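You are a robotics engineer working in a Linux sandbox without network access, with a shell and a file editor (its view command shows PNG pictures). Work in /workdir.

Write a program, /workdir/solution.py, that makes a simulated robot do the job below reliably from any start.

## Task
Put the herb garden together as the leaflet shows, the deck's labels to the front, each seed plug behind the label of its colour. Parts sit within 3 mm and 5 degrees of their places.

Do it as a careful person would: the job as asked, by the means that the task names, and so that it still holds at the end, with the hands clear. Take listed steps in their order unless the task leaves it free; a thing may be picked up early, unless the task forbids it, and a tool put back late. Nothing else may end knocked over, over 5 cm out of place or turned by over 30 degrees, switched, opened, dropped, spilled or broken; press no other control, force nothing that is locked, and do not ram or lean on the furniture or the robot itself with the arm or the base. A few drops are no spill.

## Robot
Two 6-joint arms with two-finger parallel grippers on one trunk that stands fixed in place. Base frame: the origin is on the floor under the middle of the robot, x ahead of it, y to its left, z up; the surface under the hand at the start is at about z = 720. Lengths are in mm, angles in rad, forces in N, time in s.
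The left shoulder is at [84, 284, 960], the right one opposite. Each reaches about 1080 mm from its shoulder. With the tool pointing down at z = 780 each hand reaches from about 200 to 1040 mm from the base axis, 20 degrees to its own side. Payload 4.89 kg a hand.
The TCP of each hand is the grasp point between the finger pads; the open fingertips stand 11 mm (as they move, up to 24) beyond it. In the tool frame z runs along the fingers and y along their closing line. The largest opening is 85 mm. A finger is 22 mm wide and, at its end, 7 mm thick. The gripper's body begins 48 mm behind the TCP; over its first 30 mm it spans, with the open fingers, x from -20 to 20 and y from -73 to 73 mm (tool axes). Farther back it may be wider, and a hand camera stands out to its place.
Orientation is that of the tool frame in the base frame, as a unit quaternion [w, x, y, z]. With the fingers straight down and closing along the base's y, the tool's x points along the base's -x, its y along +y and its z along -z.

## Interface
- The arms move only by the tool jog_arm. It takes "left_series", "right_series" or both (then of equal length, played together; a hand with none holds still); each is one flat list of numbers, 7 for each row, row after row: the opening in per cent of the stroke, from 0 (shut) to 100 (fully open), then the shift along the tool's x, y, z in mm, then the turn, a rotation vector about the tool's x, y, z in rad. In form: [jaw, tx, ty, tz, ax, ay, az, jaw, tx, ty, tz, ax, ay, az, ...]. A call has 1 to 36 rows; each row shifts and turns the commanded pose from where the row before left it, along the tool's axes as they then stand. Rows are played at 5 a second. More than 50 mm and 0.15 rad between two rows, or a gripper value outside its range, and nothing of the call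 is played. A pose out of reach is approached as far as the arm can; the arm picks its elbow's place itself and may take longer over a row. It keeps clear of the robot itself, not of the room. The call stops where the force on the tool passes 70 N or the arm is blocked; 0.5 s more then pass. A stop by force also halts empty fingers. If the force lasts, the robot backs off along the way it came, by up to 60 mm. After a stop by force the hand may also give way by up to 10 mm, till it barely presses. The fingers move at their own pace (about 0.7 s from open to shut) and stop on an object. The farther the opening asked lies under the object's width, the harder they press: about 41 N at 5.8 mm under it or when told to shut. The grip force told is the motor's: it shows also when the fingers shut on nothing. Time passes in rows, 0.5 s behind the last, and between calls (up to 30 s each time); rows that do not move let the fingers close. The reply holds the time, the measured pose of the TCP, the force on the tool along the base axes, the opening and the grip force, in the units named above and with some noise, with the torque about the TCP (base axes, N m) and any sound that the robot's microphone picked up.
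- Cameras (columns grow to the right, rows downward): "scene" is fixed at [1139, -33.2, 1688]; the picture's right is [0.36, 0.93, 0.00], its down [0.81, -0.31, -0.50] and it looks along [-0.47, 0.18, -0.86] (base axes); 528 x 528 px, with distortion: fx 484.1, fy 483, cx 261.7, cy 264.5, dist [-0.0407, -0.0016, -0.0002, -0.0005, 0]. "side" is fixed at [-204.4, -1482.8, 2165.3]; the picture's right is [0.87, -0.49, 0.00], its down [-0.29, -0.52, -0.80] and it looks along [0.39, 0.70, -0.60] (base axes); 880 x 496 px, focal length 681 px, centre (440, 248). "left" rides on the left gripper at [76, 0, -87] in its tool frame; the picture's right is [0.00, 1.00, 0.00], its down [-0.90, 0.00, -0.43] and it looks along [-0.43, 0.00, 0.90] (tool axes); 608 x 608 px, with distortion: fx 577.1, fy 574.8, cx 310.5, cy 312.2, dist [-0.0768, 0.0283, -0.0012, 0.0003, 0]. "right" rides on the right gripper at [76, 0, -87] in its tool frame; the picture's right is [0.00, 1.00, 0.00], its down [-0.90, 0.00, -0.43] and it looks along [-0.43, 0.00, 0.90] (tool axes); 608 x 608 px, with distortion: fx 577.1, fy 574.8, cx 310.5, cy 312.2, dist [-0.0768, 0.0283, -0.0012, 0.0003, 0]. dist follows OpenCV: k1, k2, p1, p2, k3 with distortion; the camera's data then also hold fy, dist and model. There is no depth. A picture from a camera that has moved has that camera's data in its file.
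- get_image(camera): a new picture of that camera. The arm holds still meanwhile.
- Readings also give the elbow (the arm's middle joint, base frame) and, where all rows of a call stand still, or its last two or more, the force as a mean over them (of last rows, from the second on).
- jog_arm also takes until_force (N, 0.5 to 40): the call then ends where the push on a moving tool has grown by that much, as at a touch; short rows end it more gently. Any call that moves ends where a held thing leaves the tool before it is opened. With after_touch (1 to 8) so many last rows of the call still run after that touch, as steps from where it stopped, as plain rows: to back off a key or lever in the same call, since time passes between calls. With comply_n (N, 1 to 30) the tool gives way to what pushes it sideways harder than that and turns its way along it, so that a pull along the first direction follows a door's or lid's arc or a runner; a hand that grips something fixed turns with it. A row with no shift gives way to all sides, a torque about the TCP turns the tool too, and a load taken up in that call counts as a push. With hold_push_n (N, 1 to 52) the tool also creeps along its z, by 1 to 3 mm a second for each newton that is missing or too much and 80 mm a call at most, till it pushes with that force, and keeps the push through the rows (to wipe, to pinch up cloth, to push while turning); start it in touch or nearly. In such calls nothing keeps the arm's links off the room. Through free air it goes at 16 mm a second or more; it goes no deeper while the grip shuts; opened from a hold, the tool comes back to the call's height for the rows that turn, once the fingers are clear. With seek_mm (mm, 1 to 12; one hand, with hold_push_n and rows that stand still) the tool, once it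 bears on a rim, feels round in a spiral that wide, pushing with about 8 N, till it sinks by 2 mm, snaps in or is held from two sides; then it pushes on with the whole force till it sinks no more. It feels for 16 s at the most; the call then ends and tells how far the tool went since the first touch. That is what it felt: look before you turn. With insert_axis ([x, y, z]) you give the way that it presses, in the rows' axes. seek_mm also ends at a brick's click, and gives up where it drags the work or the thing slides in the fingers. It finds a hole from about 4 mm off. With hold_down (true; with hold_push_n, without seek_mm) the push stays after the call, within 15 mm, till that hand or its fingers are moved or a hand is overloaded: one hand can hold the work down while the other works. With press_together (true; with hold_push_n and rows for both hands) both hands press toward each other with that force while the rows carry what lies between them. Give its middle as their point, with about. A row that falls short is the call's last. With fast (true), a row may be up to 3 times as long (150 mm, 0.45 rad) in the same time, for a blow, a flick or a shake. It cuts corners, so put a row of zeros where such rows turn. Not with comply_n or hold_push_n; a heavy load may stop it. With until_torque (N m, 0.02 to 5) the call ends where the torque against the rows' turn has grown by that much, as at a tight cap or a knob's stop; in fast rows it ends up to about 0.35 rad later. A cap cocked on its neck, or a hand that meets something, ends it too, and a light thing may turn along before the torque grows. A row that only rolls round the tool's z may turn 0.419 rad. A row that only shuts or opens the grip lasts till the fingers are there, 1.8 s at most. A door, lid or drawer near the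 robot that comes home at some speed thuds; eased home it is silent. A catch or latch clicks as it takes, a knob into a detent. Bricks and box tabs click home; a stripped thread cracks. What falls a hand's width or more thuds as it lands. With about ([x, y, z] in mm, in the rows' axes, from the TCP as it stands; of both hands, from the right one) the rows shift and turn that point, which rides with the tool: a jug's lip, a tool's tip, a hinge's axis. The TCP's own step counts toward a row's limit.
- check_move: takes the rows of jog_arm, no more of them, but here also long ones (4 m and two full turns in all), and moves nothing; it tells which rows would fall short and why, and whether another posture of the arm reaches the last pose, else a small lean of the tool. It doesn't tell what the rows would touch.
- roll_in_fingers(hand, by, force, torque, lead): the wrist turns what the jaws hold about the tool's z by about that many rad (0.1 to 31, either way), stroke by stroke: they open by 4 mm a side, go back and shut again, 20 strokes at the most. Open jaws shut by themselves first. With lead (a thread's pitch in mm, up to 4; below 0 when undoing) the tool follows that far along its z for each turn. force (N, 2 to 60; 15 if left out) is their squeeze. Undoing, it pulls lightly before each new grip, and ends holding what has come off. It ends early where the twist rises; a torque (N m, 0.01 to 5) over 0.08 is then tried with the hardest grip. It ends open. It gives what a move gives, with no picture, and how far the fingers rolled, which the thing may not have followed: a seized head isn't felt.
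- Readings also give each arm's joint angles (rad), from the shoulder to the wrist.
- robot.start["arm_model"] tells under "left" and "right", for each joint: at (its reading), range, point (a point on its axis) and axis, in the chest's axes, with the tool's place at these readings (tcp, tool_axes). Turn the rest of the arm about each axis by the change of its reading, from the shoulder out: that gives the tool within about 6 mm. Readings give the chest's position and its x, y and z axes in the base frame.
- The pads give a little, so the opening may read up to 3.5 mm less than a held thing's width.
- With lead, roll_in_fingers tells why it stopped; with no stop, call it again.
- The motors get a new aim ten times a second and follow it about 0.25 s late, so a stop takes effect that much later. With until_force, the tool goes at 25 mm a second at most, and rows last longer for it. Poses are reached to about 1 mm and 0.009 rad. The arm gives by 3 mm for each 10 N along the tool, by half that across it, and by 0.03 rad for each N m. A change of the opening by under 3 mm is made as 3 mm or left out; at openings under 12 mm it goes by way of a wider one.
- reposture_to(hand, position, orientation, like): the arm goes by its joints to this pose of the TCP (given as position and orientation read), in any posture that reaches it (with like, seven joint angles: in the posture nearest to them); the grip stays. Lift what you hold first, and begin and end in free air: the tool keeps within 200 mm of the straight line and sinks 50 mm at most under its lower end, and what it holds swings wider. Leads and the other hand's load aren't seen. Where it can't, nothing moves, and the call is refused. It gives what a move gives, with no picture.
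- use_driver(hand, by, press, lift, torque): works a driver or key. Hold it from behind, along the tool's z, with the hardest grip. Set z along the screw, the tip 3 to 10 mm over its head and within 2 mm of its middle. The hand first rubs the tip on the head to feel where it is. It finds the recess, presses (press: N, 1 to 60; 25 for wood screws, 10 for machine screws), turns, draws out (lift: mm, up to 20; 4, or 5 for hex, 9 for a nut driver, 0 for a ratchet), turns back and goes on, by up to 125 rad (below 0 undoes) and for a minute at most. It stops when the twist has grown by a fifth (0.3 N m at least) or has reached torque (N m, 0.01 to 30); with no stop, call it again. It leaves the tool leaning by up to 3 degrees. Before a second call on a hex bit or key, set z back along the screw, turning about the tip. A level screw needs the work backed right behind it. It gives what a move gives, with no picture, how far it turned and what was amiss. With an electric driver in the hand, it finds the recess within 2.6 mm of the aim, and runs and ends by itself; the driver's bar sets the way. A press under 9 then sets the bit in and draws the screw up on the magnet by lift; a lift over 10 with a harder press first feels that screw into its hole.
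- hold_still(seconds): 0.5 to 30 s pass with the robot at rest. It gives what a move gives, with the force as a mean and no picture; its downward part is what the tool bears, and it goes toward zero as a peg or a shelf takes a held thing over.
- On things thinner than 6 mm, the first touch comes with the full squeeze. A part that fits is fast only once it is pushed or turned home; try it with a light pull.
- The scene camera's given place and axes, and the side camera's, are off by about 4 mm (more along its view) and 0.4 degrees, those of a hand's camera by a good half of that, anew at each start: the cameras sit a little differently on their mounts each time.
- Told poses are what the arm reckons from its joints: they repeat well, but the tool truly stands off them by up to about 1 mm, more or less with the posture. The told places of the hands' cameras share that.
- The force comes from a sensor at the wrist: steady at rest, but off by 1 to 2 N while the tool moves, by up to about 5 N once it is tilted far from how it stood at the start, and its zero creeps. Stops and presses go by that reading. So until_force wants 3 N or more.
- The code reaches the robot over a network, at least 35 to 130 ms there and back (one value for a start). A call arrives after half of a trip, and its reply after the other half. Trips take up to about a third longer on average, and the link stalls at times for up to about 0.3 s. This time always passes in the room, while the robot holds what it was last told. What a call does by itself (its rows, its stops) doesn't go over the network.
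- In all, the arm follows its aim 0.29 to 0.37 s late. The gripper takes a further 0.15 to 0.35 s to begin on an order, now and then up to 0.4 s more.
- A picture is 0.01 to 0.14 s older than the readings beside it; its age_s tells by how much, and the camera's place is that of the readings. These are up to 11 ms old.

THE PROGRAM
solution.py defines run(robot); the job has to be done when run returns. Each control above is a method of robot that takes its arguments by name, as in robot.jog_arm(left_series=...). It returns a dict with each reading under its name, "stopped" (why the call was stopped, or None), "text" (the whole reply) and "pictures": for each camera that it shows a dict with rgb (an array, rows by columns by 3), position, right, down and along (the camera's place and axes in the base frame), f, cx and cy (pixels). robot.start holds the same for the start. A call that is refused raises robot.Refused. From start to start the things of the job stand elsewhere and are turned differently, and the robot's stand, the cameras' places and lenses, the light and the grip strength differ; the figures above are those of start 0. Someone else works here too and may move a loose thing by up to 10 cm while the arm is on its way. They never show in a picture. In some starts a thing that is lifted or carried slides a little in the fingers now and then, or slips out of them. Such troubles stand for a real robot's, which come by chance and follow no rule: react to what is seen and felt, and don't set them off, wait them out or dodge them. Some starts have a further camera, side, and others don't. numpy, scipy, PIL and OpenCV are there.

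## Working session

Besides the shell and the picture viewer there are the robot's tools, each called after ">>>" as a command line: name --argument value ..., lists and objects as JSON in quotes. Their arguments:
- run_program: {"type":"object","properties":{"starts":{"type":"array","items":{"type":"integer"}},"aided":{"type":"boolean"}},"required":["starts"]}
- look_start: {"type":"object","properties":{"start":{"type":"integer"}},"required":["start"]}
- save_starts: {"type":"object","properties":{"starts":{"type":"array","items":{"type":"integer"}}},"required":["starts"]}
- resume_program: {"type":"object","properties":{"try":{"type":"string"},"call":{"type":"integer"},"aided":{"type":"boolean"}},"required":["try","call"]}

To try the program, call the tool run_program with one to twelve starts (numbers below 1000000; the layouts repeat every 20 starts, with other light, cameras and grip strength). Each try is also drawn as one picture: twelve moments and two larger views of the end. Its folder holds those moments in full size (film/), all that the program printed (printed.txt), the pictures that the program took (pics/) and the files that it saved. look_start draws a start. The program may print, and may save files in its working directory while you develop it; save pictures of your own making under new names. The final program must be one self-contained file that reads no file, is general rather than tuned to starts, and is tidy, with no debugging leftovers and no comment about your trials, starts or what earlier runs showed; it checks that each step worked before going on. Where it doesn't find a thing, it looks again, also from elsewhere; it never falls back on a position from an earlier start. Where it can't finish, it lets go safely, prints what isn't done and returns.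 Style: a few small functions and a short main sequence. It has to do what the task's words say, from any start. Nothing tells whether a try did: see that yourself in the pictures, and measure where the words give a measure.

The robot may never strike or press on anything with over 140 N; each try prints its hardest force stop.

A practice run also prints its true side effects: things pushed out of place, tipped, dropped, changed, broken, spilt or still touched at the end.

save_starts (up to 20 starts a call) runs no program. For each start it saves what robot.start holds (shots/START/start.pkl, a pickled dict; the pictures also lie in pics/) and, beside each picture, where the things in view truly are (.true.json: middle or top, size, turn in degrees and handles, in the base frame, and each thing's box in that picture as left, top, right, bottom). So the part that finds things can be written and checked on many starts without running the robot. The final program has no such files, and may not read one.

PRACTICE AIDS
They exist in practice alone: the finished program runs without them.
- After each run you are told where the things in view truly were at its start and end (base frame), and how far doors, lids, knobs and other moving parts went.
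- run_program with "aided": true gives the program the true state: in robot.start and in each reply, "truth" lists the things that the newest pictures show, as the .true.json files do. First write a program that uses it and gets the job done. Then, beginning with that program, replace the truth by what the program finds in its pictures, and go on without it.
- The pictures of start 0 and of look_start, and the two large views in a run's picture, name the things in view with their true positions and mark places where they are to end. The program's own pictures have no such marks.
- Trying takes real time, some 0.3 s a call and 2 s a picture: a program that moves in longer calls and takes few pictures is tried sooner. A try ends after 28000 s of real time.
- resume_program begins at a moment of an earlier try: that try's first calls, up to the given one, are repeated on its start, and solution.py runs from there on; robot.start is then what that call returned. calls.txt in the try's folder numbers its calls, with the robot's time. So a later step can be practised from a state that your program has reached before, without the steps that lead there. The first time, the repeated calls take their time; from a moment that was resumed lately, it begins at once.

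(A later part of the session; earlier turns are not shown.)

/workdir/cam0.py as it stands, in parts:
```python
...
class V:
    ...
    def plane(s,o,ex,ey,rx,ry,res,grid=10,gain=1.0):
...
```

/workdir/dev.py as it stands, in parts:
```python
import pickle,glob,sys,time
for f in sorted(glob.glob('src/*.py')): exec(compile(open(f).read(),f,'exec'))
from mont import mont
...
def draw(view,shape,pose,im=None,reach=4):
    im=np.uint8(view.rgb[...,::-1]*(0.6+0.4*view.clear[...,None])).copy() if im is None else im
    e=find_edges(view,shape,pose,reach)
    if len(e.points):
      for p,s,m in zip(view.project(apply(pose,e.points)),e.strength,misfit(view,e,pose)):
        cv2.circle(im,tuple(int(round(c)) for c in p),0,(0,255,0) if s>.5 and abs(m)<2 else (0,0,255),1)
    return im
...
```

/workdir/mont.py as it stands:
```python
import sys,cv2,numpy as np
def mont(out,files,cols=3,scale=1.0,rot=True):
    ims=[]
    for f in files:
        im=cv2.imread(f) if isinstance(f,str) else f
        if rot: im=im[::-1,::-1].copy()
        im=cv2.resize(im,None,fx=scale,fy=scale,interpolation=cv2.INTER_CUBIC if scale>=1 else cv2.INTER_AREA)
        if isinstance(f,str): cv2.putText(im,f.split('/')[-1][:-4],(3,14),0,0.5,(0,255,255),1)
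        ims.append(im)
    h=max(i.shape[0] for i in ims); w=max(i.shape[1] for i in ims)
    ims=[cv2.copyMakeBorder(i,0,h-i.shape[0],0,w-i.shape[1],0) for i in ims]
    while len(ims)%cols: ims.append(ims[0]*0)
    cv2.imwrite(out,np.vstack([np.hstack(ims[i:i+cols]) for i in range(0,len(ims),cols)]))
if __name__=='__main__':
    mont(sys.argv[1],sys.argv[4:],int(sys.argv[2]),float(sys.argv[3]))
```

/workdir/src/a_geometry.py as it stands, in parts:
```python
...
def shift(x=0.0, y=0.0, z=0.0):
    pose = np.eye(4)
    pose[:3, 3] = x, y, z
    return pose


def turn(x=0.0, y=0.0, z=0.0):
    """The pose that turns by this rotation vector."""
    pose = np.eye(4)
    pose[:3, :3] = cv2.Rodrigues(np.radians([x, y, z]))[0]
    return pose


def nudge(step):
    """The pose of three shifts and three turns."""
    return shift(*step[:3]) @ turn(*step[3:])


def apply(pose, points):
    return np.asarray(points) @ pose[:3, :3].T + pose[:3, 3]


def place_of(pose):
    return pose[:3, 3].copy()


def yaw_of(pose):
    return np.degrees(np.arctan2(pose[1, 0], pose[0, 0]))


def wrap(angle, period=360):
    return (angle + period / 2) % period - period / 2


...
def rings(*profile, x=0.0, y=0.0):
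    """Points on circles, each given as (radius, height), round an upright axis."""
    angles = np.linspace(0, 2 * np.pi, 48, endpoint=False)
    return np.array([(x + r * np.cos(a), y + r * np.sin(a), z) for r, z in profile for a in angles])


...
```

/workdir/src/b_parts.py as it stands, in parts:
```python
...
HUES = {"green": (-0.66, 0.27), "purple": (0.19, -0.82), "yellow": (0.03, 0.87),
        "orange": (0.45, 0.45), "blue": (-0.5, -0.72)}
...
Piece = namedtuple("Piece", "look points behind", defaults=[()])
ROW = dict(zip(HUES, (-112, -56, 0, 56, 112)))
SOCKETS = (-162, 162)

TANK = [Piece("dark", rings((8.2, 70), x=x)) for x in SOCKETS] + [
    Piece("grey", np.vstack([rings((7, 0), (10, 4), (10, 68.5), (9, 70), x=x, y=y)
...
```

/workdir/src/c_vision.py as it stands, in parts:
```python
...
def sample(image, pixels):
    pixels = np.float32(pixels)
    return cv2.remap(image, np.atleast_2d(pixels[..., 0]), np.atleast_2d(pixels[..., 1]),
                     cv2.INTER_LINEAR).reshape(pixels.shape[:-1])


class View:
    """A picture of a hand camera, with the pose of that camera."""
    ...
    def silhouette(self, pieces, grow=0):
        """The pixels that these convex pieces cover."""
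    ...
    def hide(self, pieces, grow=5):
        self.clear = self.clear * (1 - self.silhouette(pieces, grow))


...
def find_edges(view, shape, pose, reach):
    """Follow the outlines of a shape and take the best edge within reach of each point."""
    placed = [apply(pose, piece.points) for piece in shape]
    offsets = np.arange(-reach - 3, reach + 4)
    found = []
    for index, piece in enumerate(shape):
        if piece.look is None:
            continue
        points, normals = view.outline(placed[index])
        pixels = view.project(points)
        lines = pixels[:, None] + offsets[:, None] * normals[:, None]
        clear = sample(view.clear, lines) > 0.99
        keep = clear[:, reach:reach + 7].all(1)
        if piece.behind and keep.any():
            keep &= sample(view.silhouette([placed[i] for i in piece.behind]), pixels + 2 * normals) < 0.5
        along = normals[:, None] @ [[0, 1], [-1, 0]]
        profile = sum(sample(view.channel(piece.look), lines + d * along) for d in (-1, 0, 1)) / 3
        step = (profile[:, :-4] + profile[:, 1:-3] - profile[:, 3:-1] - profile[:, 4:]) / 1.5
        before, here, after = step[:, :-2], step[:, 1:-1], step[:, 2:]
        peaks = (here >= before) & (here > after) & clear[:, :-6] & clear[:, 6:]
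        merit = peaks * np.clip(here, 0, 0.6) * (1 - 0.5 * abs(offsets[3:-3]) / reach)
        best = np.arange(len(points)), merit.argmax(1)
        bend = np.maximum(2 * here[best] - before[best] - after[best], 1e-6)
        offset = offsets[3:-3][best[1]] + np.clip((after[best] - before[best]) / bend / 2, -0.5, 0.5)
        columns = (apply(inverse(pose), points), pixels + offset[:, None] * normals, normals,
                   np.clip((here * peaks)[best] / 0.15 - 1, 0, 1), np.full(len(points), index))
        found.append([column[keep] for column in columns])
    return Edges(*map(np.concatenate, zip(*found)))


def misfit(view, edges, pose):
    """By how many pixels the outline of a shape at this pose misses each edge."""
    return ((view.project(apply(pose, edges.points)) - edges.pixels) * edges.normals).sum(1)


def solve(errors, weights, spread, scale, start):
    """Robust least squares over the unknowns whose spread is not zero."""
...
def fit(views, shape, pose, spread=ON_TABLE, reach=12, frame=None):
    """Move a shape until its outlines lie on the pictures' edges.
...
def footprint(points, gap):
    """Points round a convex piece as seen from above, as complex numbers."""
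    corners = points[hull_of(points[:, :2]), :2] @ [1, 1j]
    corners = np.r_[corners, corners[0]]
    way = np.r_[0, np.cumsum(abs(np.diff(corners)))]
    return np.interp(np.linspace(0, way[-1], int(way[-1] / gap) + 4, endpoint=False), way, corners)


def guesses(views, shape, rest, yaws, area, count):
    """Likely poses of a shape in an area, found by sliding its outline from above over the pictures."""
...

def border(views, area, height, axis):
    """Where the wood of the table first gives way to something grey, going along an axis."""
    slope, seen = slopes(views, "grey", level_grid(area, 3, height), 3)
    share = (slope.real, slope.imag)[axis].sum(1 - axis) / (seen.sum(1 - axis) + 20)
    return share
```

View /workdir/v/a.png

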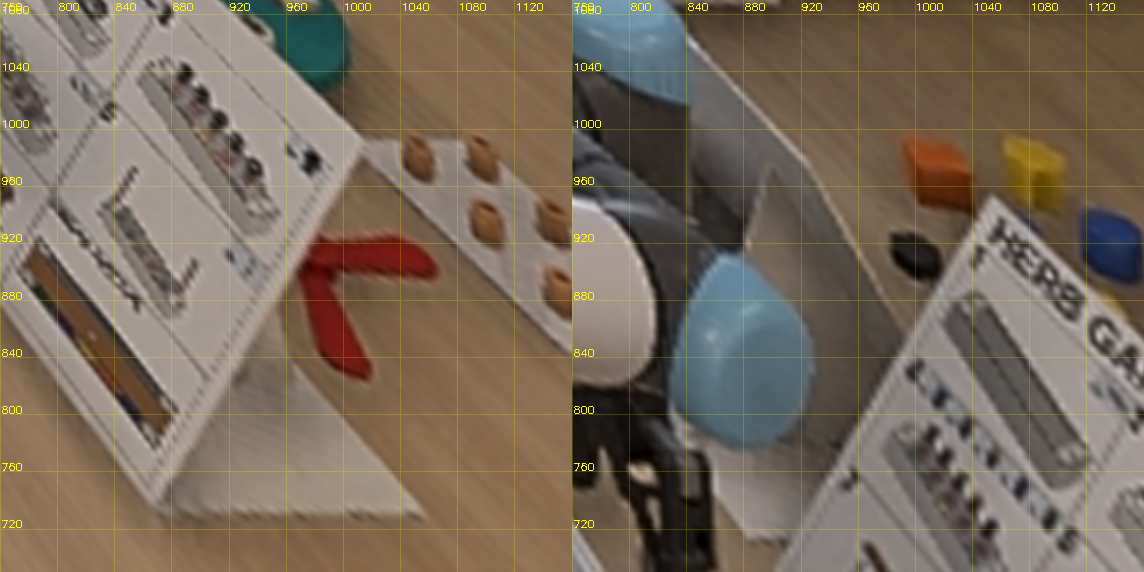

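```bash
cd /workdir
python3 - <<'E'
s=open('src/c_vision.py').read()
s=s.replace('''        if piece.behind and keep.any():
            keep &= sample(view.silhouette([placed[i] for i in piece.behind]), pixels + 2 * normals) < 0.5
''','''        for other in piece.behind if keep.any() else ():
            probes = lines[:, [reach + 5] if shape[other].look == piece.look else [reach, reach + 5]]
            keep &= sample(view.silhouette([placed[other]]), probes).max(1) < 0.5
''')
s=s.replace('''    return share
''','''    steps = np.flatnonzero((share[:-1] > 0.25) & (share[:-1] > share[1:]))
    return area[axis][0] + 3 * steps[0] if len(steps) else area[axis][1]
''')
s=s.replace('''def border(views, area, height, axis):''','''def detect(views, kind, area, count=1, rest=shift(z=TABLE)):
    """The poses of up to so many things of a kind that rest in an area, best first."""
    period = kind.period if rest[2, 2] > 0.9 else 360
    yaws = np.arange(0, period or 1, min(1000 / kind.size, 20))
    fits = [fit(views, kind.shape, guess, (30, 30, 0, 0, 0, 20 * bool(period)))
            for guess in guesses(views, kind.shape[:kind.marks], rest, yaws, area, 2 * count + 2)]
    poses = []
    for pose, score, points in sorted(fits, key=lambda found: -found.score):
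        if score > 0.5 and points > 25 and all(norm(place_of(pose - other)) > 20 for other in poses):
            poses.append(pose)
    return poses[:count]


def border(views, area, height, axis):''')
open('src/c_vision.py','w').write(s)
s=open('src/b_parts.py').read()
a=s.index('TANK = ['); 
s=s[:a]+'''

class Kind:
    """A sort of part. Its origin is the middle of its underside.

    It looks the same again after a turn by period (0 if it is round), and is sought by its first marks pieces.
    The fingertips take it at the point grip, where it is so wide.
    """

    def __init__(self, name, shape, period=0, marks=3, grip=(0, 0, 0), width=0):
        self.name, self.shape, self.period, self.marks, self.grip, self.width = name, shape, period, marks, grip, width
        self.points = np.vstack([piece.points for piece in shape])
        self.size = norm(self.points[:, :2], axis=1).max()
        self.height = self.points[:, 2].max()


HOLES = [Piece("dark", rings((8.2, 70), x=x)) for x in SOCKETS]
LABELS = [Piece(hue, box((x - 22.6, x + 22.6), (-42.3, -27.1), (4.3,))) for hue, x in ROW.items()]
TANK = Kind("tank", [*HOLES, Piece("grey", np.vstack([rings((7, 0), (10, 4), (10, 68.5), (9, 70), x=x, y=y)
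                                                      for x in (-170, 170) for y in (-40, 40)]))], period=180)
DECK = Kind("deck", [Piece("grey", box((-144, 144), (-45.5, 45.5), (0, 4)), [6]), *LABELS,
                     Piece("grey", box((-139, 139), (37, 43), (4, 26)), [0]),
                     *(Piece("warm", rings((16, 4), x=x, y=-2), [6]) for x in ROW.values())],
            period=360, grip=(0, 40, 6.5), width=6)
LAMP = Kind("lamp", [Piece("grey", rings((7.1, 20.3))), Piece("warm", box((-180, 180), (-25, 25), (17, 20))),
                     Piece(None, box((-180, 180), (-25, 25), (0, 17)))], period=180, grip=(0, 0, 3), width=50)
STAND = Kind("stand", [Piece("warm", box((-60, 60), (-25, 25), (0, 32)))], period=180)
POT = Kind("pot", [Piece("dark", rings((17.5, 39), (17.5, 49), (16.5, 50)), [1, 2]),
                   Piece("dark", rings((20.3, 36.5), (20.3, 39)), [0, 2]),
                   Piece("dark", rings((12.3, 0), (16, 30), (16, 36.5)), [0, 1])], grip=(0, 0, 41), width=35)
PLUGS = {hue: Kind(hue + " plug", [Piece(hue, rings((12.4, 35.4), (12.4, 43.6))),
                                   Piece("dark", rings((10.3, 0), (12.4, 20), (12.4, 35)), [0])],
                   marks=1, grip=(0, 0, 35), width=25) for hue in HUES}
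DOME = Kind("dome", [Piece("clear", rings((19, 0), (19.9, 25), (18.9, 30), (17.3, 33)))], grip=(0, 0, 14), width=42)
POST = Kind("post", [Piece("grey", rings((6.5, 0), (8, 1.5), (8, 158.5), (6.5, 160)))], grip=(0, 0, 125), width=16)


def tip(width):
    """How far the fingertips stand beyond the TCP at this opening."""
    return np.sqrt(57.15 ** 2 - (width / 2 - 6) ** 2) - 32.7


def finger_boxes(width, margin=0.0):
    """Pad, finger and knuckle of both sides, in the tool frame."""
    half, end = width / 2, tip(width)
    return [box((-x - margin, x + margin), (side * (half + inner - margin), side * (half + outer + margin)),
                (end - low + margin, end - high))
            for side in (-1, 1)
            for x, inner, outer, low, high in ((11, 0, 7, 0, 38), (11, 5, 14.5, 6, 45), (15, 5, 34, 42, 60))]


# Palm, body, camera and wrist, in the tool frame.
HAND_BOXES = [box((-20, 20), (-68, 68), (-80, -40)), box((-55, 40), (-40, 40), (-190, -78)),
              box((40, 100), (-22, 22), (-135, -85)), box((-60, 60), (-60, 60), (-300, -150))]
'''
open('src/b_parts.py','w').write(s)
E
cat > src/d_hand.py <<'E'


# ---------------------------------------------------------------- the hands

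def pointing(yaw=0.0, pitch=0.0, roll=0.0):
    """The tool pointing down with its camera toward the robot, then swung left, ahead and about the upright."""
    return turn(z=yaw) @ turn(y=-pitch) @ turn(x=roll) @ turn(y=180)


def raised(pose, height):
    return shift(z=height) @ pose


class Trouble(Exception):
    """A step did not go as it should."""


class Hand:
    """One arm with its gripper and camera."""

    def __init__(self, robot, side):
        self.robot, self.side = robot, side
        self.sign = 1 if side == "left" else -1
        self.shoulder = np.array([60, 420 * self.sign, 960])
        self.rest = shift(300, 450 * self.sign, 1150) @ pointing()
        self.mount = np.eye(4)
        self.load, self.hold = None, None
        self.read(robot.start)
        self.jaw = self.width

    def read(self, reply):
        w, x, y, z = reply[self.side + "_orientation"]
        self.pose = shift(*reply[self.side + "_position"])
        self.pose[:3, :3] = Rotation.from_quat([x, y, z, w]).as_matrix()
        self.width = reply[self.side + "_width"]
        self.force = np.array(reply[self.side + "_wrist_force"])
        self.torque = np.array(reply[self.side + "_torque"])
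        if self.load:
            self.load.pose = self.pose @ self.hold

    def bearing(self, pose):
        """Where the wrist is, the direction of the arm's plane, and the distance along that plane."""
        wrist = apply(pose, (0, 0, -242))
        x, y, _ = wrist - self.shoulder
        ahead = np.sqrt(max(x * x + y * y - 134 ** 2, 1))
        return wrist, np.arctan2(y, x) + np.arctan2(134 * self.sign, ahead), ahead

    def angles(self, pose):
        """Yaw, pitch and roll of a tool pose, the yaw counted so that the wrist never winds up."""
        yaw, pitch, roll = Rotation.from_matrix((pose @ turn(y=180))[:3, :3]).as_euler("ZYX", degrees=True)
        middle = np.degrees(self.bearing(pose)[1])
        return np.array([middle + wrap(yaw - middle), -pitch, roll])

    def slack(self, pose, wall):
        """By how many mm the arm stays within its reach and off the wall on the left."""
        wrist, bearing, _ = self.bearing(pose)
        outward = self.sign * np.array([-np.sin(bearing), np.cos(bearing), 0])
        ahead = np.cross(pose[:3, 2], self.sign * outward)
        joint = wrist - 100 * ahead / norm(ahead) + 134 * outward
        span = norm(joint - self.shoulder)
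        winding = abs(self.angles(pose)[0] - np.degrees(bearing))
        return min(812 - span, span - 200, wall + 45 - (joint + 48 * outward)[1], 2 * (170 - winding))

    def way(self, start, goal, step):
        """Poses from start to goal, close enough together for one row each."""
        a, b = (np.r_[place_of(pose), self.angles(pose)] for pose in (start, goal))
        count = int(max(norm(b[:3] - a[:3]) / step, abs(b[3:] - a[3:]).sum() / 8)) + 1
        return [shift(*at[:3]) @ pointing(*at[3:]) for at in np.linspace(a, b, count + 1)[1:]]

    def move(self, *goals, step=45, still=2, **options):
        """Go through these poses from where the tool is. Tells why it stopped short, if it did."""
        poses = [self.pose]
        for goal in goals:
            poses += self.way(poses[-1], goal, step)
        poses += poses[-1:] * still
        steps = [inverse(a) @ b for a, b in zip(poses, poses[1:])]
        rows = np.array([[min(self.jaw / 0.85, 100), *place_of(s), *cv2.Rodrigues(s[:3, :3])[0].ravel()]
                         for s in steps]).round(5)
        for first in range(0, len(rows), 36):
            reply = self.robot.jog_arm(**{self.side + "_series": rows[first:first + 36].ravel().tolist()}, **options)
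            self.read(reply)
            if reply["stopped"]:
                return reply["stopped"]
        return None

    def set_jaw(self, width):
        self.jaw = width
        self.move(still=3)

    def look(self):
        view = View(self.robot.get_image(camera=self.side)["pictures"][self.side])
        view.pose = view.told @ self.mount
        view.hide([apply(self.pose, points) for points in finger_boxes(self.width, 1.5)], 4)
        return view
E
cat > src/e_bench.py <<'E'


# ---------------------------------------------------------------- the table and what is on it

class Thing:
    """A part and where it is. Once it is fitted, home is its pose on the tank."""

    def __init__(self, kind, pose):
        self.kind, self.pose, self.home = kind, pose, None

    def pieces(self):
        return [apply(self.pose, piece.points) for piece in self.kind.shape]

    def surface(self):
        """Points on the walls of upright prisms round its pieces."""
        return np.vstack([np.c_[ring.real, ring.imag, np.full(len(ring), z)]
                          for points in self.pieces() for ring in [footprint(points, 5)]
                          for z in np.arange(points[:, 2].max(), points[:, 2].min() - 1, -12)])


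def gap(pose, boxes, points):
    """The least distance from boxes, given in the frame of a pose, to points."""
    local = apply(inverse(pose), points[norm(points[:, :2] - pose[:2, 3], axis=1) < 300])
    return min(norm(np.maximum(np.maximum(corners.min(0) - local, local - corners.max(0)), 0), axis=1).min(initial=99)
               for corners in boxes)


def camera_over(point, distance, yaw=0.0, pitch=0.0):
    """The tool pose that has this point in the middle of the picture."""
    return shift(*point) @ pointing(yaw, pitch) @ shift(0.43 * distance - 76, 0, 87 - 0.9 * distance)


class Bench:
    """Both hands and all that is known of the table."""

    def __init__(self, robot):
        self.hands = self.left, self.right = Hand(robot, "left"), Hand(robot, "right")
        self.things = []
        self.tank = None
        self.back, self.wall = 1100, 900

    def all(self, kind):
        return [thing for thing in self.things if thing.kind is kind]

    def obstacles(self, *but):
        leaflets = box([self.back + 30], np.arange(-700, 800, 10), np.arange(TABLE + 50, TABLE + 290, 20))
        return np.vstack([leaflets] + [thing.surface() for thing in self.things if thing not in but])

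    def travel(self, hand, goal):
        """Go to a pose, over whatever stands on the way, with the other arm drawn back."""
        for other in self.hands:
            if other is not hand and goal is not hand.rest and norm(place_of(other.pose - other.rest)) > 30:
                self.travel(other, other.rest)
        boxes = finger_boxes(hand.width) + finger_boxes(max(hand.jaw, hand.width)) + HAND_BOXES
        boxes += [apply(hand.hold, hand.load.kind.points)] if hand.load else []
        points = self.obstacles(hand.load)
        for level in np.arange(min(hand.pose[2, 3], goal[2, 3]), TABLE + 520, 20):
            ends = [raised(pose, max(level - pose[2, 3], 0)) for pose in (hand.pose, goal)]
            if all(gap(pose, boxes, points) > 25 for pose in hand.way(*ends, 20)):
                break
        stopped = hand.move(*ends, goal)
        if stopped:
            raise Trouble(f"the {hand.side} hand was stopped on its way: {stopped}")

    def look_from(self, hand, pose):
        self.travel(hand, pose)
        return hand.look()

    def overview(self):
        """Pictures of the whole table, by hand."""
        views = {}
        for hand, outer, roll, inner in ((self.right, -330, 0, -20), (self.left, 340, 14, 150)):
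            hand.jaw = 85
            stations = ((450, outer, -25, roll), (560, outer, -5, roll), (560, inner, -5, 0), (450, inner, -25, 0))
            views[hand] = [self.look_from(hand, shift(x, y, 1275) @ pointing(0, pitch, lean) @ shift(-76, 0, 87))
                           for x, y, pitch, lean in stations]
        return views

    def area(self):
        return (200, self.back + 20), (-700, self.wall)

    def find_all(self, views, kind, count):
        """Note the things of a kind that stand on the table, and blank them out of the pictures."""
        found = [Thing(kind, pose) for pose in detect(views, kind, self.area(), count)]
        for view, thing in product(views, found):
            view.hide(thing.pieces(), 3)
        self.things += found
        return found

    def calibrate(self, hand, views):
        """Find how the camera truly sits on a hand, from the tank's post holes seen from many sides."""
        hole = min((apply(self.tank.pose, (x, 0, 70)) for x in SOCKETS), key=lambda point: point[1])
        views = views + [self.look_from(hand, camera_over(hole, distance, yaw))
                         for yaw, distance in ((-60, 280), (-60, 160), (0, 160), (60, 160), (60, 280))]
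        edges = [find_edges(view, HOLES, fit([view], HOLES, self.tank.pose, (10, 10, 3, 0, 0, 2), 24).pose, 3)
                 for view in views]
        strength = np.concatenate([edge.strength for edge in edges])

        def errors(unknown):
            for view in views:
                view.pose = view.told @ nudge(unknown[:6])
            return np.concatenate([misfit(view, edge, self.tank.pose @ nudge(unknown[6:]))
                                   for view, edge in zip(views, edges)])

        unknown = np.zeros(12)
        for scale in (20, 3, 1):
            unknown = solve(errors, strength, (3, 3, 3, 0.5, 0.5, 0.5, 9, 9, 0, 0, 0, 5), scale, unknown)
        share = np.mean(strength * (abs(errors(unknown)) < 2))
        log("calibrate", hand.side, unknown, share)
        hand.mount = nudge(unknown[:6])
        self.tank.pose = self.tank.pose @ nudge(unknown[6:])
        return share > 0.6

    def survey(self):
        """Find the tank, true up both cameras on it, then find all other things."""
        self.things = []
        by_hand = self.overview()
        views = by_hand[self.left] + by_hand[self.right]
        poses = detect(views, TANK, self.area())
        if not poses:
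            raise Trouble("the tank is not to be seen")
        self.tank = Thing(TANK, poses[0])
        self.things = [self.tank]
        x, y, _ = place_of(self.tank.pose)
        self.back = border(views, ((x + 100, 1100), (y - 300, y + 300)), TABLE, 0)
        for hand in self.hands:
            if not self.calibrate(hand, by_hand[hand]):
                raise Trouble("the tank did not stay where it was seen")
        for view in views:
            view.hide(self.tank.pieces(), 3)
        for kind in (DECK, LAMP):
            self.find_all(views, kind, 1)
        self.wall = border(views, ((330, x + 50), (450, 900)), TABLE + 37, 1)
        for kind, count in ((STAND, 1), (POT, 5), *((plug, 1) for plug in PLUGS.values()), (DOME, 5)):
            self.find_all(views, kind, count)
E
cat > build.py <<'E'
"""build.py [tail.py]  -> solution.py ; 'final' strips log lines"""
import sys,glob,re
s=''.join(open(f).read() for f in sorted(glob.glob('src/*.py')))
if sys.argv[1:]==['final']:
    s=re.sub(r'(?m)^ *log\(.*\n','',s)
else:
    s+='\n'+open('devhooks.py').read()+''.join('\n'+open(f).read() for f in sys.argv[1:])
open('solution.py','w').write(s); compile(s,'solution.py','exec'); print(len(s.splitlines()),'lines')
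E
cat > devhooks.py <<'E'
import pickle, traceback
np.set_printoptions(precision=2, suppress=True, linewidth=250)
STATE = {'n': 0, 't': 0}
def p6(T): return np.r_[place_of(T), np.degrees(cv2.Rodrigues(T[:3, :3])[0].ravel())]
def log(*a):
    a = [p6(x) if getattr(x, 'shape', 0) == (4, 4) else round(float(x), 2) if isinstance(x, (float, np.floating)) else x for x in a]
    with open('log.txt', 'a') as f: print(f"[{STATE['n']} {STATE['t']:.0f}s]", *(' '.join(str(x).split()) for x in a), file=f)
class Spy:
    def __init__(s, robot): s.r = robot; s.start = robot.start; s.Refused = robot.Refused
    def __getattr__(s, name):
        def call(**kw):
            r = getattr(s.r, name)(**kw); STATE['n'] += 1; STATE['t'] = r.get('clock', STATE['t']); STATE['last'] = r
            with open('calls_full.txt', 'a') as f:
                print(STATE['n'], name, {k: (len(v) // 7 if 'series' in k else v) for k, v in kw.items()}, r.get('stopped'), '|', ' ; '.join(l for l in r['text'].splitlines() if not l.startswith(('chest', 'right' if 'left_series' in kw else 'left')) and 'elbow' not in l and 'joint' not in l and name != 'get_image'), file=f)
            return r
        return call
_look = Hand.look
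SHOTS = {}
def _spy_look(self):
    v = _look(self)
    SHOTS[STATE['n']] = dict(side=self.side, tool=self.pose, width=self.width, mount=self.mount, hold=self.hold, load=self.load and self.load.kind.name,
                             things=[(t.kind.name, t.pose, t.home) for t in STATE['bench'].things])
    return v
Hand.look = _spy_look
_init = Bench.__init__
def _spy_init(self, robot):
    _init(self, Spy(robot)); STATE['bench'] = self
Bench.__init__ = _spy_init
KINDS = {k.name: k for k in (TANK, DECK, LAMP, STAND, POT, DOME, POST, *PLUGS.values())}
SNAPS = {}
def snap(tag=''):
    b = STATE['bench']; log('SNAP', tag)
    SNAPS[STATE['n']] = dict(things=[(t.kind.name, t.pose, t.home) for t in b.things], back=b.back, wall=b.wall,
        hands=[(h.mount, h.jaw, h.hold, b.things.index(h.load) if h.load else None) for h in b.hands])
def restore(b, run, n):
    d = pickle.load(open(f'/workdir/runs/{run}/state.pkl', 'rb'))[0][n]; STATE['n'] = n
    b.things = []
    for name, pose, home in d['things']:
        t = Thing(KINDS[name], pose); t.home = home; b.things.append(t)
    b.tank = b.things[0]; b.back, b.wall = d['back'], d['wall']
    for h, (m, j, hold, load) in zip(b.hands, d['hands']):
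        h.mount, h.jaw, h.hold, h.load = m, j, hold, None if load is None else b.things[load]
def guarded(f):
    def run(robot):
        try: f(robot)
        except Exception: log(traceback.format_exc()); print(traceback.format_exc()[-700:])
        pickle.dump((SNAPS, SHOTS), open('state.pkl', 'wb'))
    return run
if 'run' in globals(): run = guarded(run)
E
cat > src/f_work.py <<'E'


# ---------------------------------------------------------------- picking and fitting

def grasp_on(kind, pose, yaw, pitch):
    """The tool pose that has the fingertips at the grip point of a part."""
    return shift(*apply(pose, kind.grip)) @ pointing(yaw, pitch) @ shift(-np.clip(pitch / 7, -6, 6), 0, -tip(kind.width))


def room(bench, hand, pose, width, points):
    """How much room hand and arm have on the way down to a pose."""
    boxes = finger_boxes(width) + HAND_BOXES
    return min(min(gap(raised(pose, up), boxes, points), hand.slack(raised(pose, up), bench.wall)) for up in (0, 90))


def plan_grasp(bench, hand, thing):
    """The best of all ways to take a thing: the tool pose and the opening to come with."""
    kind, points = thing.kind, bench.obstacles(thing)
    yaws = wrap(yaw_of(thing.pose) + np.array([0, 180])) if kind.period else np.arange(-150, 151, 15)
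    opening = kind.width + 16
    best = None
    for pitch, yaw in product((0, 15, -15, 30, -30), yaws):
        pose = grasp_on(kind, thing.pose, yaw, pitch)
        cost = abs(yaw) / 60 + abs(pitch) / 4
        if best is None or 12 - cost > best[0]:
            merit = min(room(bench, hand, pose, opening, points), 12) - cost
            if best is None or merit > best[0]:
                best = merit, pose, yaw, pitch
    log("plan", kind.name, best[0], best[2], best[3])
    return best[1], opening


def sink(hand, goal, heights):
    """Come down toward a pose in stages, each of which corrects the one before."""
    for height in heights:
        stopped = hand.move(raised(goal, height), until_force=8)
        log("  sink", height, inverse(raised(goal, height)) @ hand.pose, hand.force, stopped)
        if stopped:
            return stopped
    return None
E
cat > x1.py <<'E'
def xpick(b, h, t):
    k = t.kind
    g, h.jaw = plan_grasp(b, h, t)
    v = b.look_from(h, g @ shift(z=-100 - k.size * bool(k.period)))
    f = fit([v], k.shape, t.pose, (30, 30, 0, 0, 0, 20 * bool(k.period)), 16); log('close', k.name, inverse(t.pose) @ f.pose, f.score, f.count); t.pose = f.pose
    g, _ = plan_grasp(b, h, t)
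    h.move(raised(g, 35)); sink(h, g, (15, 0))
    h.set_jaw(0); log('grip', h.width, h.force, inverse(g) @ h.pose)
    h.load, h.hold = t, inverse(h.pose) @ t.pose
    h.move(raised(h.pose, 60)); log('lifted', h.width, h.force, h.torque)
    inhand(h, h.look())
def inhand(h, v):
    f = fit([v], h.load.kind.shape, h.pose @ h.hold, (2, 2, 2, 1, 5, 2), 16, h.pose @ shift(z=15))
    log('inhand', inverse(h.pose) @ f.pose @ inverse(h.hold), f.score, f.count); return inverse(h.pose) @ f.pose
@guarded
def run(robot):
    b = Bench(robot); b.survey()
    b.tank.pose = shift(*place_of(b.tank.pose)) @ turn(z=wrap(yaw_of(b.tank.pose) + 90, 180) - 90)
    for t in b.things: log(t.kind.name, t.pose)
    log(b.back, b.wall); snap('survey')
    h = b.left; t = b.all(DECK)[0]
    xpick(b, h, t); snap('deck held')
    home = shift(z=66)
    v = b.look_from(h, raised(b.tank.pose @ home @ inverse(h.hold), 40)); h.hold = inhand(h, v)
    g = b.tank.pose @ home @ inverse(h.hold)
    sink(h, g, (25, 12)); inhand(h, h.look()); sink(h, g, (7,)); snap('over tank')
    s = h.move(raised(g, -6), step=1.5, until_force=5); log('insert', s, inverse(g) @ h.pose, h.force, h.torque)
    h.move(still=4); log('rest', inverse(g) @ h.pose, h.force, h.torque); inhand(h, h.look())
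    h.load = None; h.set_jaw(20); h.move(raised(h.pose, 50)); h.jaw = 85
    vs = [b.look_from(h, camera_over(apply(b.tank.pose, (0, 0, 70)), 400, 0, p)) for p in (-15, 25)]
    b.tank.pose = fit(vs, TANK.shape, b.tank.pose).pose
    f = fit(vs, LABELS, b.tank.pose @ home, (5, 5, 5, 5, 5, 5)); log('deck in tank', inverse(b.tank.pose) @ f.pose, f.score); t.pose = f.pose; t.home = inverse(b.tank.pose) @ f.pose
    snap('deck done')
E
python3 build.py x1.py
```

```text
724 lines
```

>>> run_program --starts '[0]' --aided true

```text
start 0: the program ran to its end; ended at 115 s after 62 calls; force stops 1, the hardest at 70 N; side effects: none; picture: runs/006_start0/film.png
truly, at the start (base frame, mm): herb garden tank middle [677.0, 182.0, 755.0], turned -92.0 degrees; planting deck middle [700.0, 589.0, 733.0], turned 0.0 degrees; net pot middle [786.0, 108.0, 745.0], turned -152.0 degrees; green seed plug middle [676.0, -46.0, 742.0], turned -15.0 degrees; grow dome middle [489.0, -106.0, 736.0], turned 158.0 degrees; net pot middle [431.0, 213.0, 745.0], turned -80.0 degrees; purple seed plug middle [839.0, -57.0, 742.0], turned 26.0 degrees; grow dome middle [683.0, -200.0, 736.0], turned -106.0 degrees; net pot middle [828.0, 350.0, 745.0], turned 173.0 degrees; yellow seed plug middle [558.0, -111.0, 742.0], turned 51.0 degrees; grow dome middle [596.0, -249.0, 736.0], turned -147.0 degrees; net pot middle [532.0, 701.0, 745.0], turned -141.0 degrees; orange seed plug middle [550.0, -6.0, 742.0], turned -52.0 degrees; grow dome middle [798.0, -178.0, 736.0], turned 93.0 degrees; net pot middle [797.0, 248.0, 745.0], turned -80.0 degrees; blue seed plug middle [791.0, -109.0, 742.0], turned 38.0 degrees
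truly, at the end (base frame, mm): herb garden tank middle [677.0, 182.0, 755.0], turned -92.0 degrees; planting deck middle [700.0, 589.0, 733.0], turned 0.0 degrees; net pot middle [786.0, 108.0, 745.0], turned -152.0 degrees; green seed plug middle [676.0, -46.0, 742.0], turned -15.0 degrees; grow dome middle [489.0, -106.0, 736.0], turned 158.0 degrees; net pot middle [431.0, 213.0, 745.0], turned -80.0 degrees; purple seed plug middle [839.0, -57.0, 742.0], turned 26.0 degrees; grow dome middle [683.0, -200.0, 736.0], turned -106.0 degrees; net pot middle [828.0, 350.0, 745.0], turned 173.0 degrees; yellow seed plug middle [558.0, -111.0, 742.0], turned 51.0 degrees; grow dome middle [596.0, -249.0, 736.0], turned -147.0 degrees; net pot middle [532.0, 701.0, 745.0], turned -141.0 degrees; orange seed plug middle [550.0, -6.0, 742.0], turned -52.0 degrees; grow dome middle [798.0, -178.0, 736.0], turned 93.0 degrees; net pot middle [797.0, 248.0, 745.0], turned -80.0 degrees; blue seed plug middle [791.0, -109.0, 742.0], turned 38.0 degrees
```

```bash
cd /workdir; cat runs/006_start0/log.txt; tail -22 runs/006_start0/calls_full.txt | cut -c1-420; tail -3 runs/006_start0/calls.txt | cut -c1-200
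```

```text
[28 44s] calibrate left [ 0.78 0.94 -2.52 -0.17 -0.15 -0.16 -1.4 -1.53 0. 0. 0. -0.14] 1.0
[39 64s] calibrate right [-0.08 -1.33 2.92 0.04 -0.04 -0.05 1.17 0.55 0. 0. 0. -0.29] 1.0
[39 64s] tank [676.54 182.59 720. 0. 0. -92.54]
[39 64s] deck [ 454.63 838.58 720. 0. 0. -179.78]
[39 64s] lamp [567.3 217.01 720. 0. 0. 89.93]
[39 64s] pot [827.67 349.38 720. 0. 0. 0. ]
[39 64s] pot [430.82 212.34 720. 0. 0. 0. ]
[39 64s] pot [784.25 107.98 720. 0. 0. 0. ]
[39 64s] pot [795.64 247.48 720. 0. 0. 0. ]
[39 64s] green plug [675.31 -45.43 720. 0. 0. 0. ]
[39 64s] purple plug [837.4 -56.4 720. 0. 0. 0. ]
[39 64s] yellow plug [ 556.87 -110.76 720. 0. 0. 0. ]
[39 64s] orange plug [549.26 -5.71 720. 0. 0. 0. ]
[39 64s] blue plug [ 789.16 -108.71 720. 0. 0. 0. ]
[39 64s] dome [805.58 13.57 720. 0. 0. 0. ]
[39 64s] dome [ 795.93 -177.32 720. 0. 0. 0. ]
[39 64s] dome [ 593.84 -247.97 720. 0. 0. 0. ]
[39 64s] dome [ 680.26 -199.11 720. 0. 0. 0. ]
[39 64s] dome [ 487.16 -106.16 720. 0. 0. 0. ]
[39 64s] 883.56 525
[39 64s] SNAP survey
[39 64s] plan deck -198.95 0.22 30
[42 80s] close deck [ 0.17 2.29 0. 0. 0. -0.04] 0.03 689
[42 80s] plan deck -196.99 0.18 30
[44 83s] sink 15 [ -3.51 3.05 -77.71 0.13 0.68 -0.57] [-0.5 -0.9 -0.6] stopped in row 1 (left hand): the force on the tool changed by as much as was asked; the commanded pose now lies on the row's line, as far along as the tool got
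[45 85s] grip 0.0 [0. 0. 0.8] [-11.88 2.95 -91. 0.36 0.68 -0.15]
[46 86s] lifted 0.0 [ 0.3 -0.1 -0.1] [ 0.03 0.02 -0.03]
[47 86s] inhand [0. 0. 0. 0. 0. 0.] 0.0 839
[47 86s] SNAP deck held
[49 93s] inhand [-0.35 -1.59 -1.68 0.36 -1.97 -0.64] 0.13 830
[50 95s] sink 25 [-0.62 -0.32 -0.19 -0.18 -0.29 -0.06] [ 0.5 0.3 -0.1] None
[51 96s] sink 12 [ 0.01 -0.25 -0.06 0.26 0.37 0.33] [-0.4 1.1 0.4] None
[52 96s] inhand [-3.45 -3.84 -0.65 -0.58 -0.68 -0.4 ] 0.2 894
[53 98s] sink 7 [ 0.29 -0.07 -0.21 0.1 -0.14 -0.3 ] [0.3 0. 0.5] None
[53 98s] SNAP over tank
[54 101s] insert None [ 2.81 0.53 5.47 -0.03 0.35 -0.19] [-0.4 0.2 1. ] [-0.08 -0.08 0.02]
[55 102s] rest [ 2.77 0.53 5.38 0.13 0.35 -0.22] [ 0.1 -0.3 1.1] [-0.04 0. 0.06]
[56 102s] inhand [ -7.9 -4.82 -15.97 -0.58 -0.57 0.18] 0.19 918
[62 114s] deck in tank [ 0. 0. 66. 0. 0. 0.] 0.0
[62 114s] SNAP deck done
41 jog_arm {'left_series': 13} None | clock: 80.1 ; left_position: [320.6, 798.2, 967.8] ; left_orientation: [0.26, -0.001, 0.966, 0.0] ; left_wrist_force: [-0.1, 0.3, 0.7] ; left_mean force: [0.29, 1.19, 0.78] ; left_torque: [-0.03, 0.0, -0.02] ; left_width: 22.4 ; left_grasp_force: 0.0
42 get_image {'camera': 'left'} None | 
43 jog_arm {'left_series': 7} stopped in row 6 (left hand): the force on the tool passed its limit at 70 N (the readings are from after the stop); the commanded pose is now the measured one | clock: 82.0 ; left_position: [410.4, 799.0, 835.8] ; left_orientation: [0.254, -0.004, 0.967, -0.003] ; left_wrist_force: [-2.8, -0.6, 1.7] ; left_torque: [0.1, 0.05, 0.08] ; left_width: 22.4 ; left_grasp_force: 0.2 ; stops so f
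44 jog_arm {'left_series': 4, 'until_force': 8} stopped in row 1 (left hand): the force on the tool changed by as much as was asked; the commanded pose now lies on the row's line, as far along as the tool got | clock: 83.2 ; left_position: [410.3, 799.2, 833.8] ; left_orientation: [0.253, -0.006, 0.967, -0.002] ; left_wrist_force: [-0.5, -0.9, -0.6] ; left_torque: [0.07, 0.0, 0.02] ; left_width: 22.4 ; left_grasp_for
45 jog_arm {'left_series': 3} None | clock: 84.9 ; left_position: [410.9, 799.1, 834.5] ; left_orientation: [0.253, -0.002, 0.967, -0.003] ; left_wrist_force: [0.0, 0.0, 0.8] ; left_mean force: [-0.33, -0.18, 0.62] ; left_torque: [0.01, 0.03, -0.03] ; left_width: 0.0 ; left_grasp_force: 30.1 ; stops so far: 1, the hardest at 70 N
46 jog_arm {'left_series': 4} None | clock: 86.4 ; left_position: [411.0, 798.9, 894.7] ; left_orientation: [0.253, -0.002, 0.967, -0.003] ; left_wrist_force: [0.3, -0.1, -0.1] ; left_mean force: [0.1, -0.18, 0.25] ; left_torque: [0.03, 0.02, -0.03] ; left_width: 0.0 ; left_grasp_force: 30.7 ; stops so far: 1, the hardest at 70 N
47 get_image {'camera': 'left'} None | 
48 jog_arm {'left_series': 26} None | clock: 92.6 ; left_position: [711.0, 136.6, 939.8] ; left_orientation: [0.185, -0.669, 0.698, 0.173] ; left_wrist_force: [-0.1, 0.2, 0.1] ; left_mean force: [0.49, 0.27, -0.19] ; left_torque: [-0.04, -0.03, 0.05] ; left_width: 0.0 ; left_grasp_force: 30.1 ; stops so far: 1, the hardest at 70 N
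49 get_image {'camera': 'left'} None | 
50 jog_arm {'left_series': 3, 'until_force': 8} None | clock: 94.6 ; left_position: [710.4, 138.3, 924.3] ; left_orientation: [0.171, -0.669, 0.704, 0.167] ; left_wrist_force: [0.5, 0.3, -0.1] ; left_mean force: [0.56, 0.19, 0.18] ; left_torque: [-0.03, 0.05, 0.08] ; left_width: 0.0 ; left_grasp_force: 29.7 ; stops so far: 1, the hardest at 70 N
51 jog_arm {'left_series': 3, 'until_force': 8} None | clock: 96.2 ; left_position: [710.3, 137.8, 910.9] ; left_orientation: [0.169, -0.667, 0.708, 0.161] ; left_wrist_force: [-0.4, 1.1, 0.4] ; left_mean force: [-0.13, 0.97, 0.28] ; left_torque: [-0.16, -0.07, 0.01] ; left_width: 0.0 ; left_grasp_force: 30.5 ; stops so far: 1, the hardest at 70 N
52 get_image {'camera': 'left'} None | 
53 jog_arm {'left_series': 3, 'until_force': 8} None | clock: 97.8 ; left_position: [710.1, 137.5, 905.9] ; left_orientation: [0.172, -0.67, 0.703, 0.164] ; left_wrist_force: [0.3, 0.0, 0.5] ; left_mean force: [0.17, 0.12, 0.47] ; left_torque: [-0.04, 0.01, 0.06] ; left_width: 0.0 ; left_grasp_force: 29.9 ; stops so far: 1, the hardest at 70 N
54 jog_arm {'left_series': 11, 'until_force': 5} None | clock: 100.7 ; left_position: [709.5, 137.9, 892.7] ; left_orientation: [0.168, -0.67, 0.704, 0.162] ; left_wrist_force: [-0.4, 0.2, 1.0] ; left_mean force: [-0.27, -0.18, 1.06] ; left_torque: [-0.08, -0.08, 0.02] ; left_width: 0.0 ; left_grasp_force: 29.8 ; stops so far: 1, the hardest at 70 N
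55 jog_arm {'left_series': 4} None | clock: 102.2 ; left_position: [709.5, 137.9, 892.8] ; left_orientation: [0.169, -0.67, 0.704, 0.161] ; left_wrist_force: [0.1, -0.3, 1.1] ; left_mean force: [-0.28, -0.18, 1.05] ; left_torque: [-0.04, 0.0, 0.06] ; left_width: 0.0 ; left_grasp_force: 30.4 ; stops so far: 1, the hardest at 70 N
56 get_image {'camera': 'left'} None | 
57 jog_arm {'left_series': 3} None | clock: 104.2 ; left_position: [709.5, 137.9, 892.8] ; left_orientation: [0.168, -0.67, 0.704, 0.162] ; left_wrist_force: [-0.1, 0.1, 1.1] ; left_mean force: [-0.27, -0.19, 1.08] ; left_torque: [-0.08, -0.03, 0.04] ; left_width: 20.0 ; left_grasp_force: 0.0 ; stops so far: 1, the hardest at 70 N
58 jog_arm {'left_series': 4} None | clock: 105.7 ; left_position: [709.4, 137.9, 942.8] ; left_orientation: [0.168, -0.669, 0.705, 0.165] ; left_wrist_force: [1.1, -0.1, -0.3] ; left_mean force: [0.68, 0.32, -0.04] ; left_torque: [0.02, 0.13, 0.09] ; left_width: 20.0 ; left_grasp_force: 0.0 ; stops so far: 1, the hardest at 70 N
59 jog_arm {'left_series': 21} None | clock: 111.7 ; left_position: [655.2, 183.0, 1079.0] ; left_orientation: [-0.131, 0.002, 0.991, -0.002] ; left_wrist_force: [0.6, 0.3, -1.3] ; left_mean force: [0.12, 0.48, -0.89] ; left_torque: [-0.05, 0.14, 0.02] ; left_width: 85.2 ; left_grasp_force: 0.1 ; stops so far: 1, the hardest at 70 N
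60 get_image {'camera': 'left'} None | 
61 jog_arm {'left_series': 10} None | clock: 114.5 ; left_position: [474.7, 183.1, 996.3] ; left_orientation: [0.218, -0.001, 0.976, 0.001] ; left_wrist_force: [0.4, -0.3, 0.0] ; left_mean force: [0.62, -0.08, 0.18] ; left_torque: [0.05, 0.03, 0.0] ; left_width: 85.2 ; left_grasp_force: 0.1 ; stops so far: 1, the hardest at 70 N
62 get_image {'camera': 'left'} None | 
60 111.8 s get_image
61 114.5 s jog_arm
62 114.6 s get_image
```

```bash
cd /workdir && cat >> dev.py <<'E'
import json
KINDS={k.name:k for k in (TANK,DECK,LAMP,STAND,POT,DOME,POST,*PLUGS.values())}
def log(*a): print(*a)
def p6(T): return np.r_[place_of(T), np.degrees(cv2.Rodrigues(T[:3, :3])[0].ravel())]
def shots(run): return pickle.load(open(f'runs/{run}/state.pkl','rb'))[1]
def shot(run,n,S=None,final=True):
    S=S or shots(run); s=S[n]; f=f'runs/{run}/pics/{n:03d}_{s["side"]}'
    p=json.load(open(f+'.json')); p['rgb']=cv2.imread(f+'.png')[...,::-1]; v=View(p); v.raw=p['rgb'][...,::-1].copy()
    v.pose=v.told@([x['mount'] for x in S.values() if x['side']==s['side']][-1] if final else s['mount'])
    v.hide([apply(s['tool'],q) for q in finger_boxes(s['width'],1.5)],4); v.info=s; v.tool=s['tool']; return v
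E
cat > t7.py <<'E'
from dev import *
r='006_start0'; S=shots(r); vs=[shot(r,n,S) for n in list(S)[:8]]
for m in (3,12):
  G=guesses(vs,DECK.shape[:m],shift(z=720),range(0,360,6),((200,900),(-700,900)),6)
  for g in G: f=fit(vs,DECK.shape,g); print(m,p6(g),p6(f.pose),round(f.score,2),f.count)
P=shift(700,589,720)
mont('v/a.png',[draw(v,DECK.shape,P) for v in vs[4:]],4,.8)
E
python3 t7.py
```

```text
Traceback (most recent call last):
  File "/workdir/t7.py", line 2, in <module>
    r='006_start0'; S=shots(r); vs=[shot(r,n,S) for n in list(S)[:8]]
                                    ~~~~^^^^^^^
  File "/workdir/dev.py", line 59, in shot
    p=json.load(open(f+'.json')); p['rgb']=cv2.imread(f+'.png')[...,::-1]; v=View(p); v.raw=p['rgb'][...,::-1].copy()
                ~~~~^^^^^^^^^^^
FileNotFoundError: [Errno 2] No such file or directory: 'runs/006_start0/pics/003_right.json'
```

View /workdir/v/a.png

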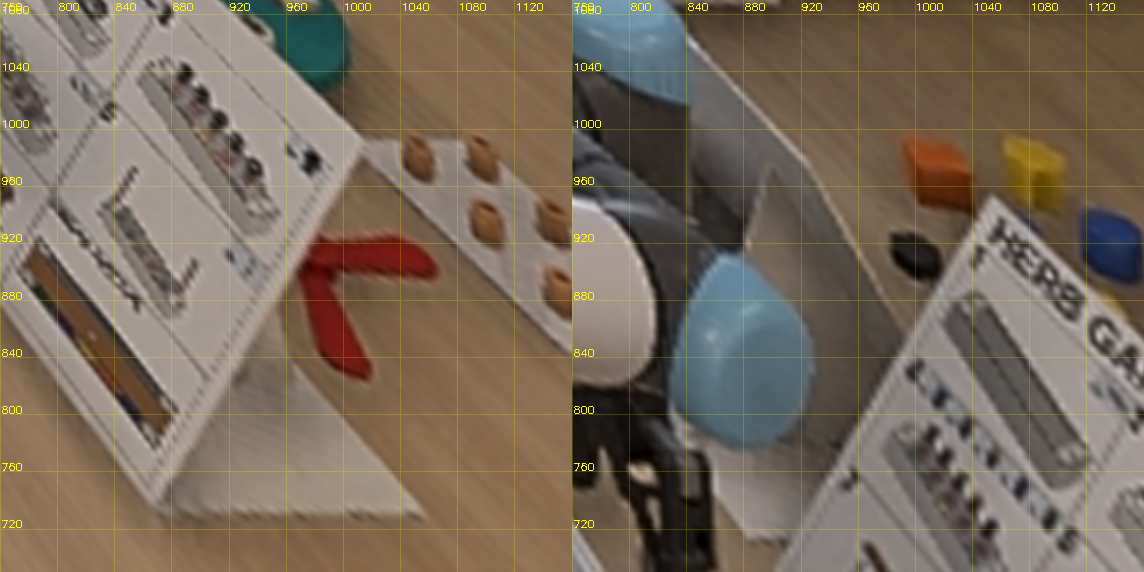

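```bash
cd /workdir && ls runs/006_start0/pics | grep png | tr '\n' ' '; python3 -c "
from dev import *
print(list(shots('006_start0')))"
```

```text
000_left.png 000_right.png 000_scene.png 000_side.png 004_right.png 006_right.png 009_right.png 011_right.png 015_left.png 017_left.png 020_left.png 022_left.png 025_left.png 028_left.png 030_left.png 033_left.png 035_left.png 039_right.png 042_right.png 044_right.png 047_right.png 049_right.png 053_left.png 059_left.png 062_left.png 065_left.png 070_left.png 076_left.png 078_left.png [3, 5, 7, 9, 12, 14, 16, 18, 20, 22, 24, 26, 28, 31, 33, 35, 37, 39, 42, 47, 49, 52, 56, 60, 62]
```

```bash
cd /workdir && python3 - <<'E'
s=open('dev.py').read()
s=s.replace("""f=f'runs/{run}/pics/{n:03d}_{s["side"]}'""","""f=sorted(glob.glob(f'runs/{run}/pics/*.png'),key=lambda f:int(f.split('/')[-1].split('_')[0]))[list(S).index(n)-len(S)][:-4]""")
open('dev.py','w').write(s)
E
python3 t7.py
```

```text
3 [377.45 836.6  720.     0.    -0.   180.  ] [ 365.15  838.34  720.      0.      0.   -179.85] 0.58 111
3 [464.28 836.6  720.     0.    -0.   180.  ] [ 459.86  838.6   720.      0.      0.   -179.78] 0.72 121
3 [434.08 836.6  720.     0.    -0.   180.  ] [ 430.6   838.52  720.      0.      0.   -179.8 ] 0.72 121
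3 [347.24 836.6  720.     0.    -0.   180.  ] [ 341.46  838.29  720.      0.      0.   -179.93] 0.54 109
3 [505.81 836.6  720.     0.    -0.   180.  ] [ 505.52  838.75  720.      0.      0.   -179.79] 0.72 123
3 [566.22 836.6  720.     0.    -0.   180.  ] [ 591.02  839.08  720.      0.      0.   -179.8 ] 0.58 132
12 [698.36 591.2  720.     0.     0.     0.  ] [700.01 588.61 720.     0.     0.    -0.11] 0.97 1011
12 [434.08 821.5  720.     0.    -0.   180.  ] [ 429.05  819.41  720.      0.      0.   -179.9 ] 0.37 164
12 [456.73 821.5  720.     0.    -0.   180.  ] [ 450.7   819.44  720.      0.      0.   -179.87] 0.42 156
12 [751.21 583.65 720.     0.    -0.   180.  ] [ 755.85  588.01  720.      0.      0.   -178.32] 0.27 913
12 [649.28 583.65 720.     0.    -0.   180.  ] [643.76 588.74 720.     0.     0.   179.54] 0.16 1127
12 [592.65 583.65 720.     0.    -0.   180.  ] [588.37 589.16 720.     0.     0.   179.54] 0.14 1080
```

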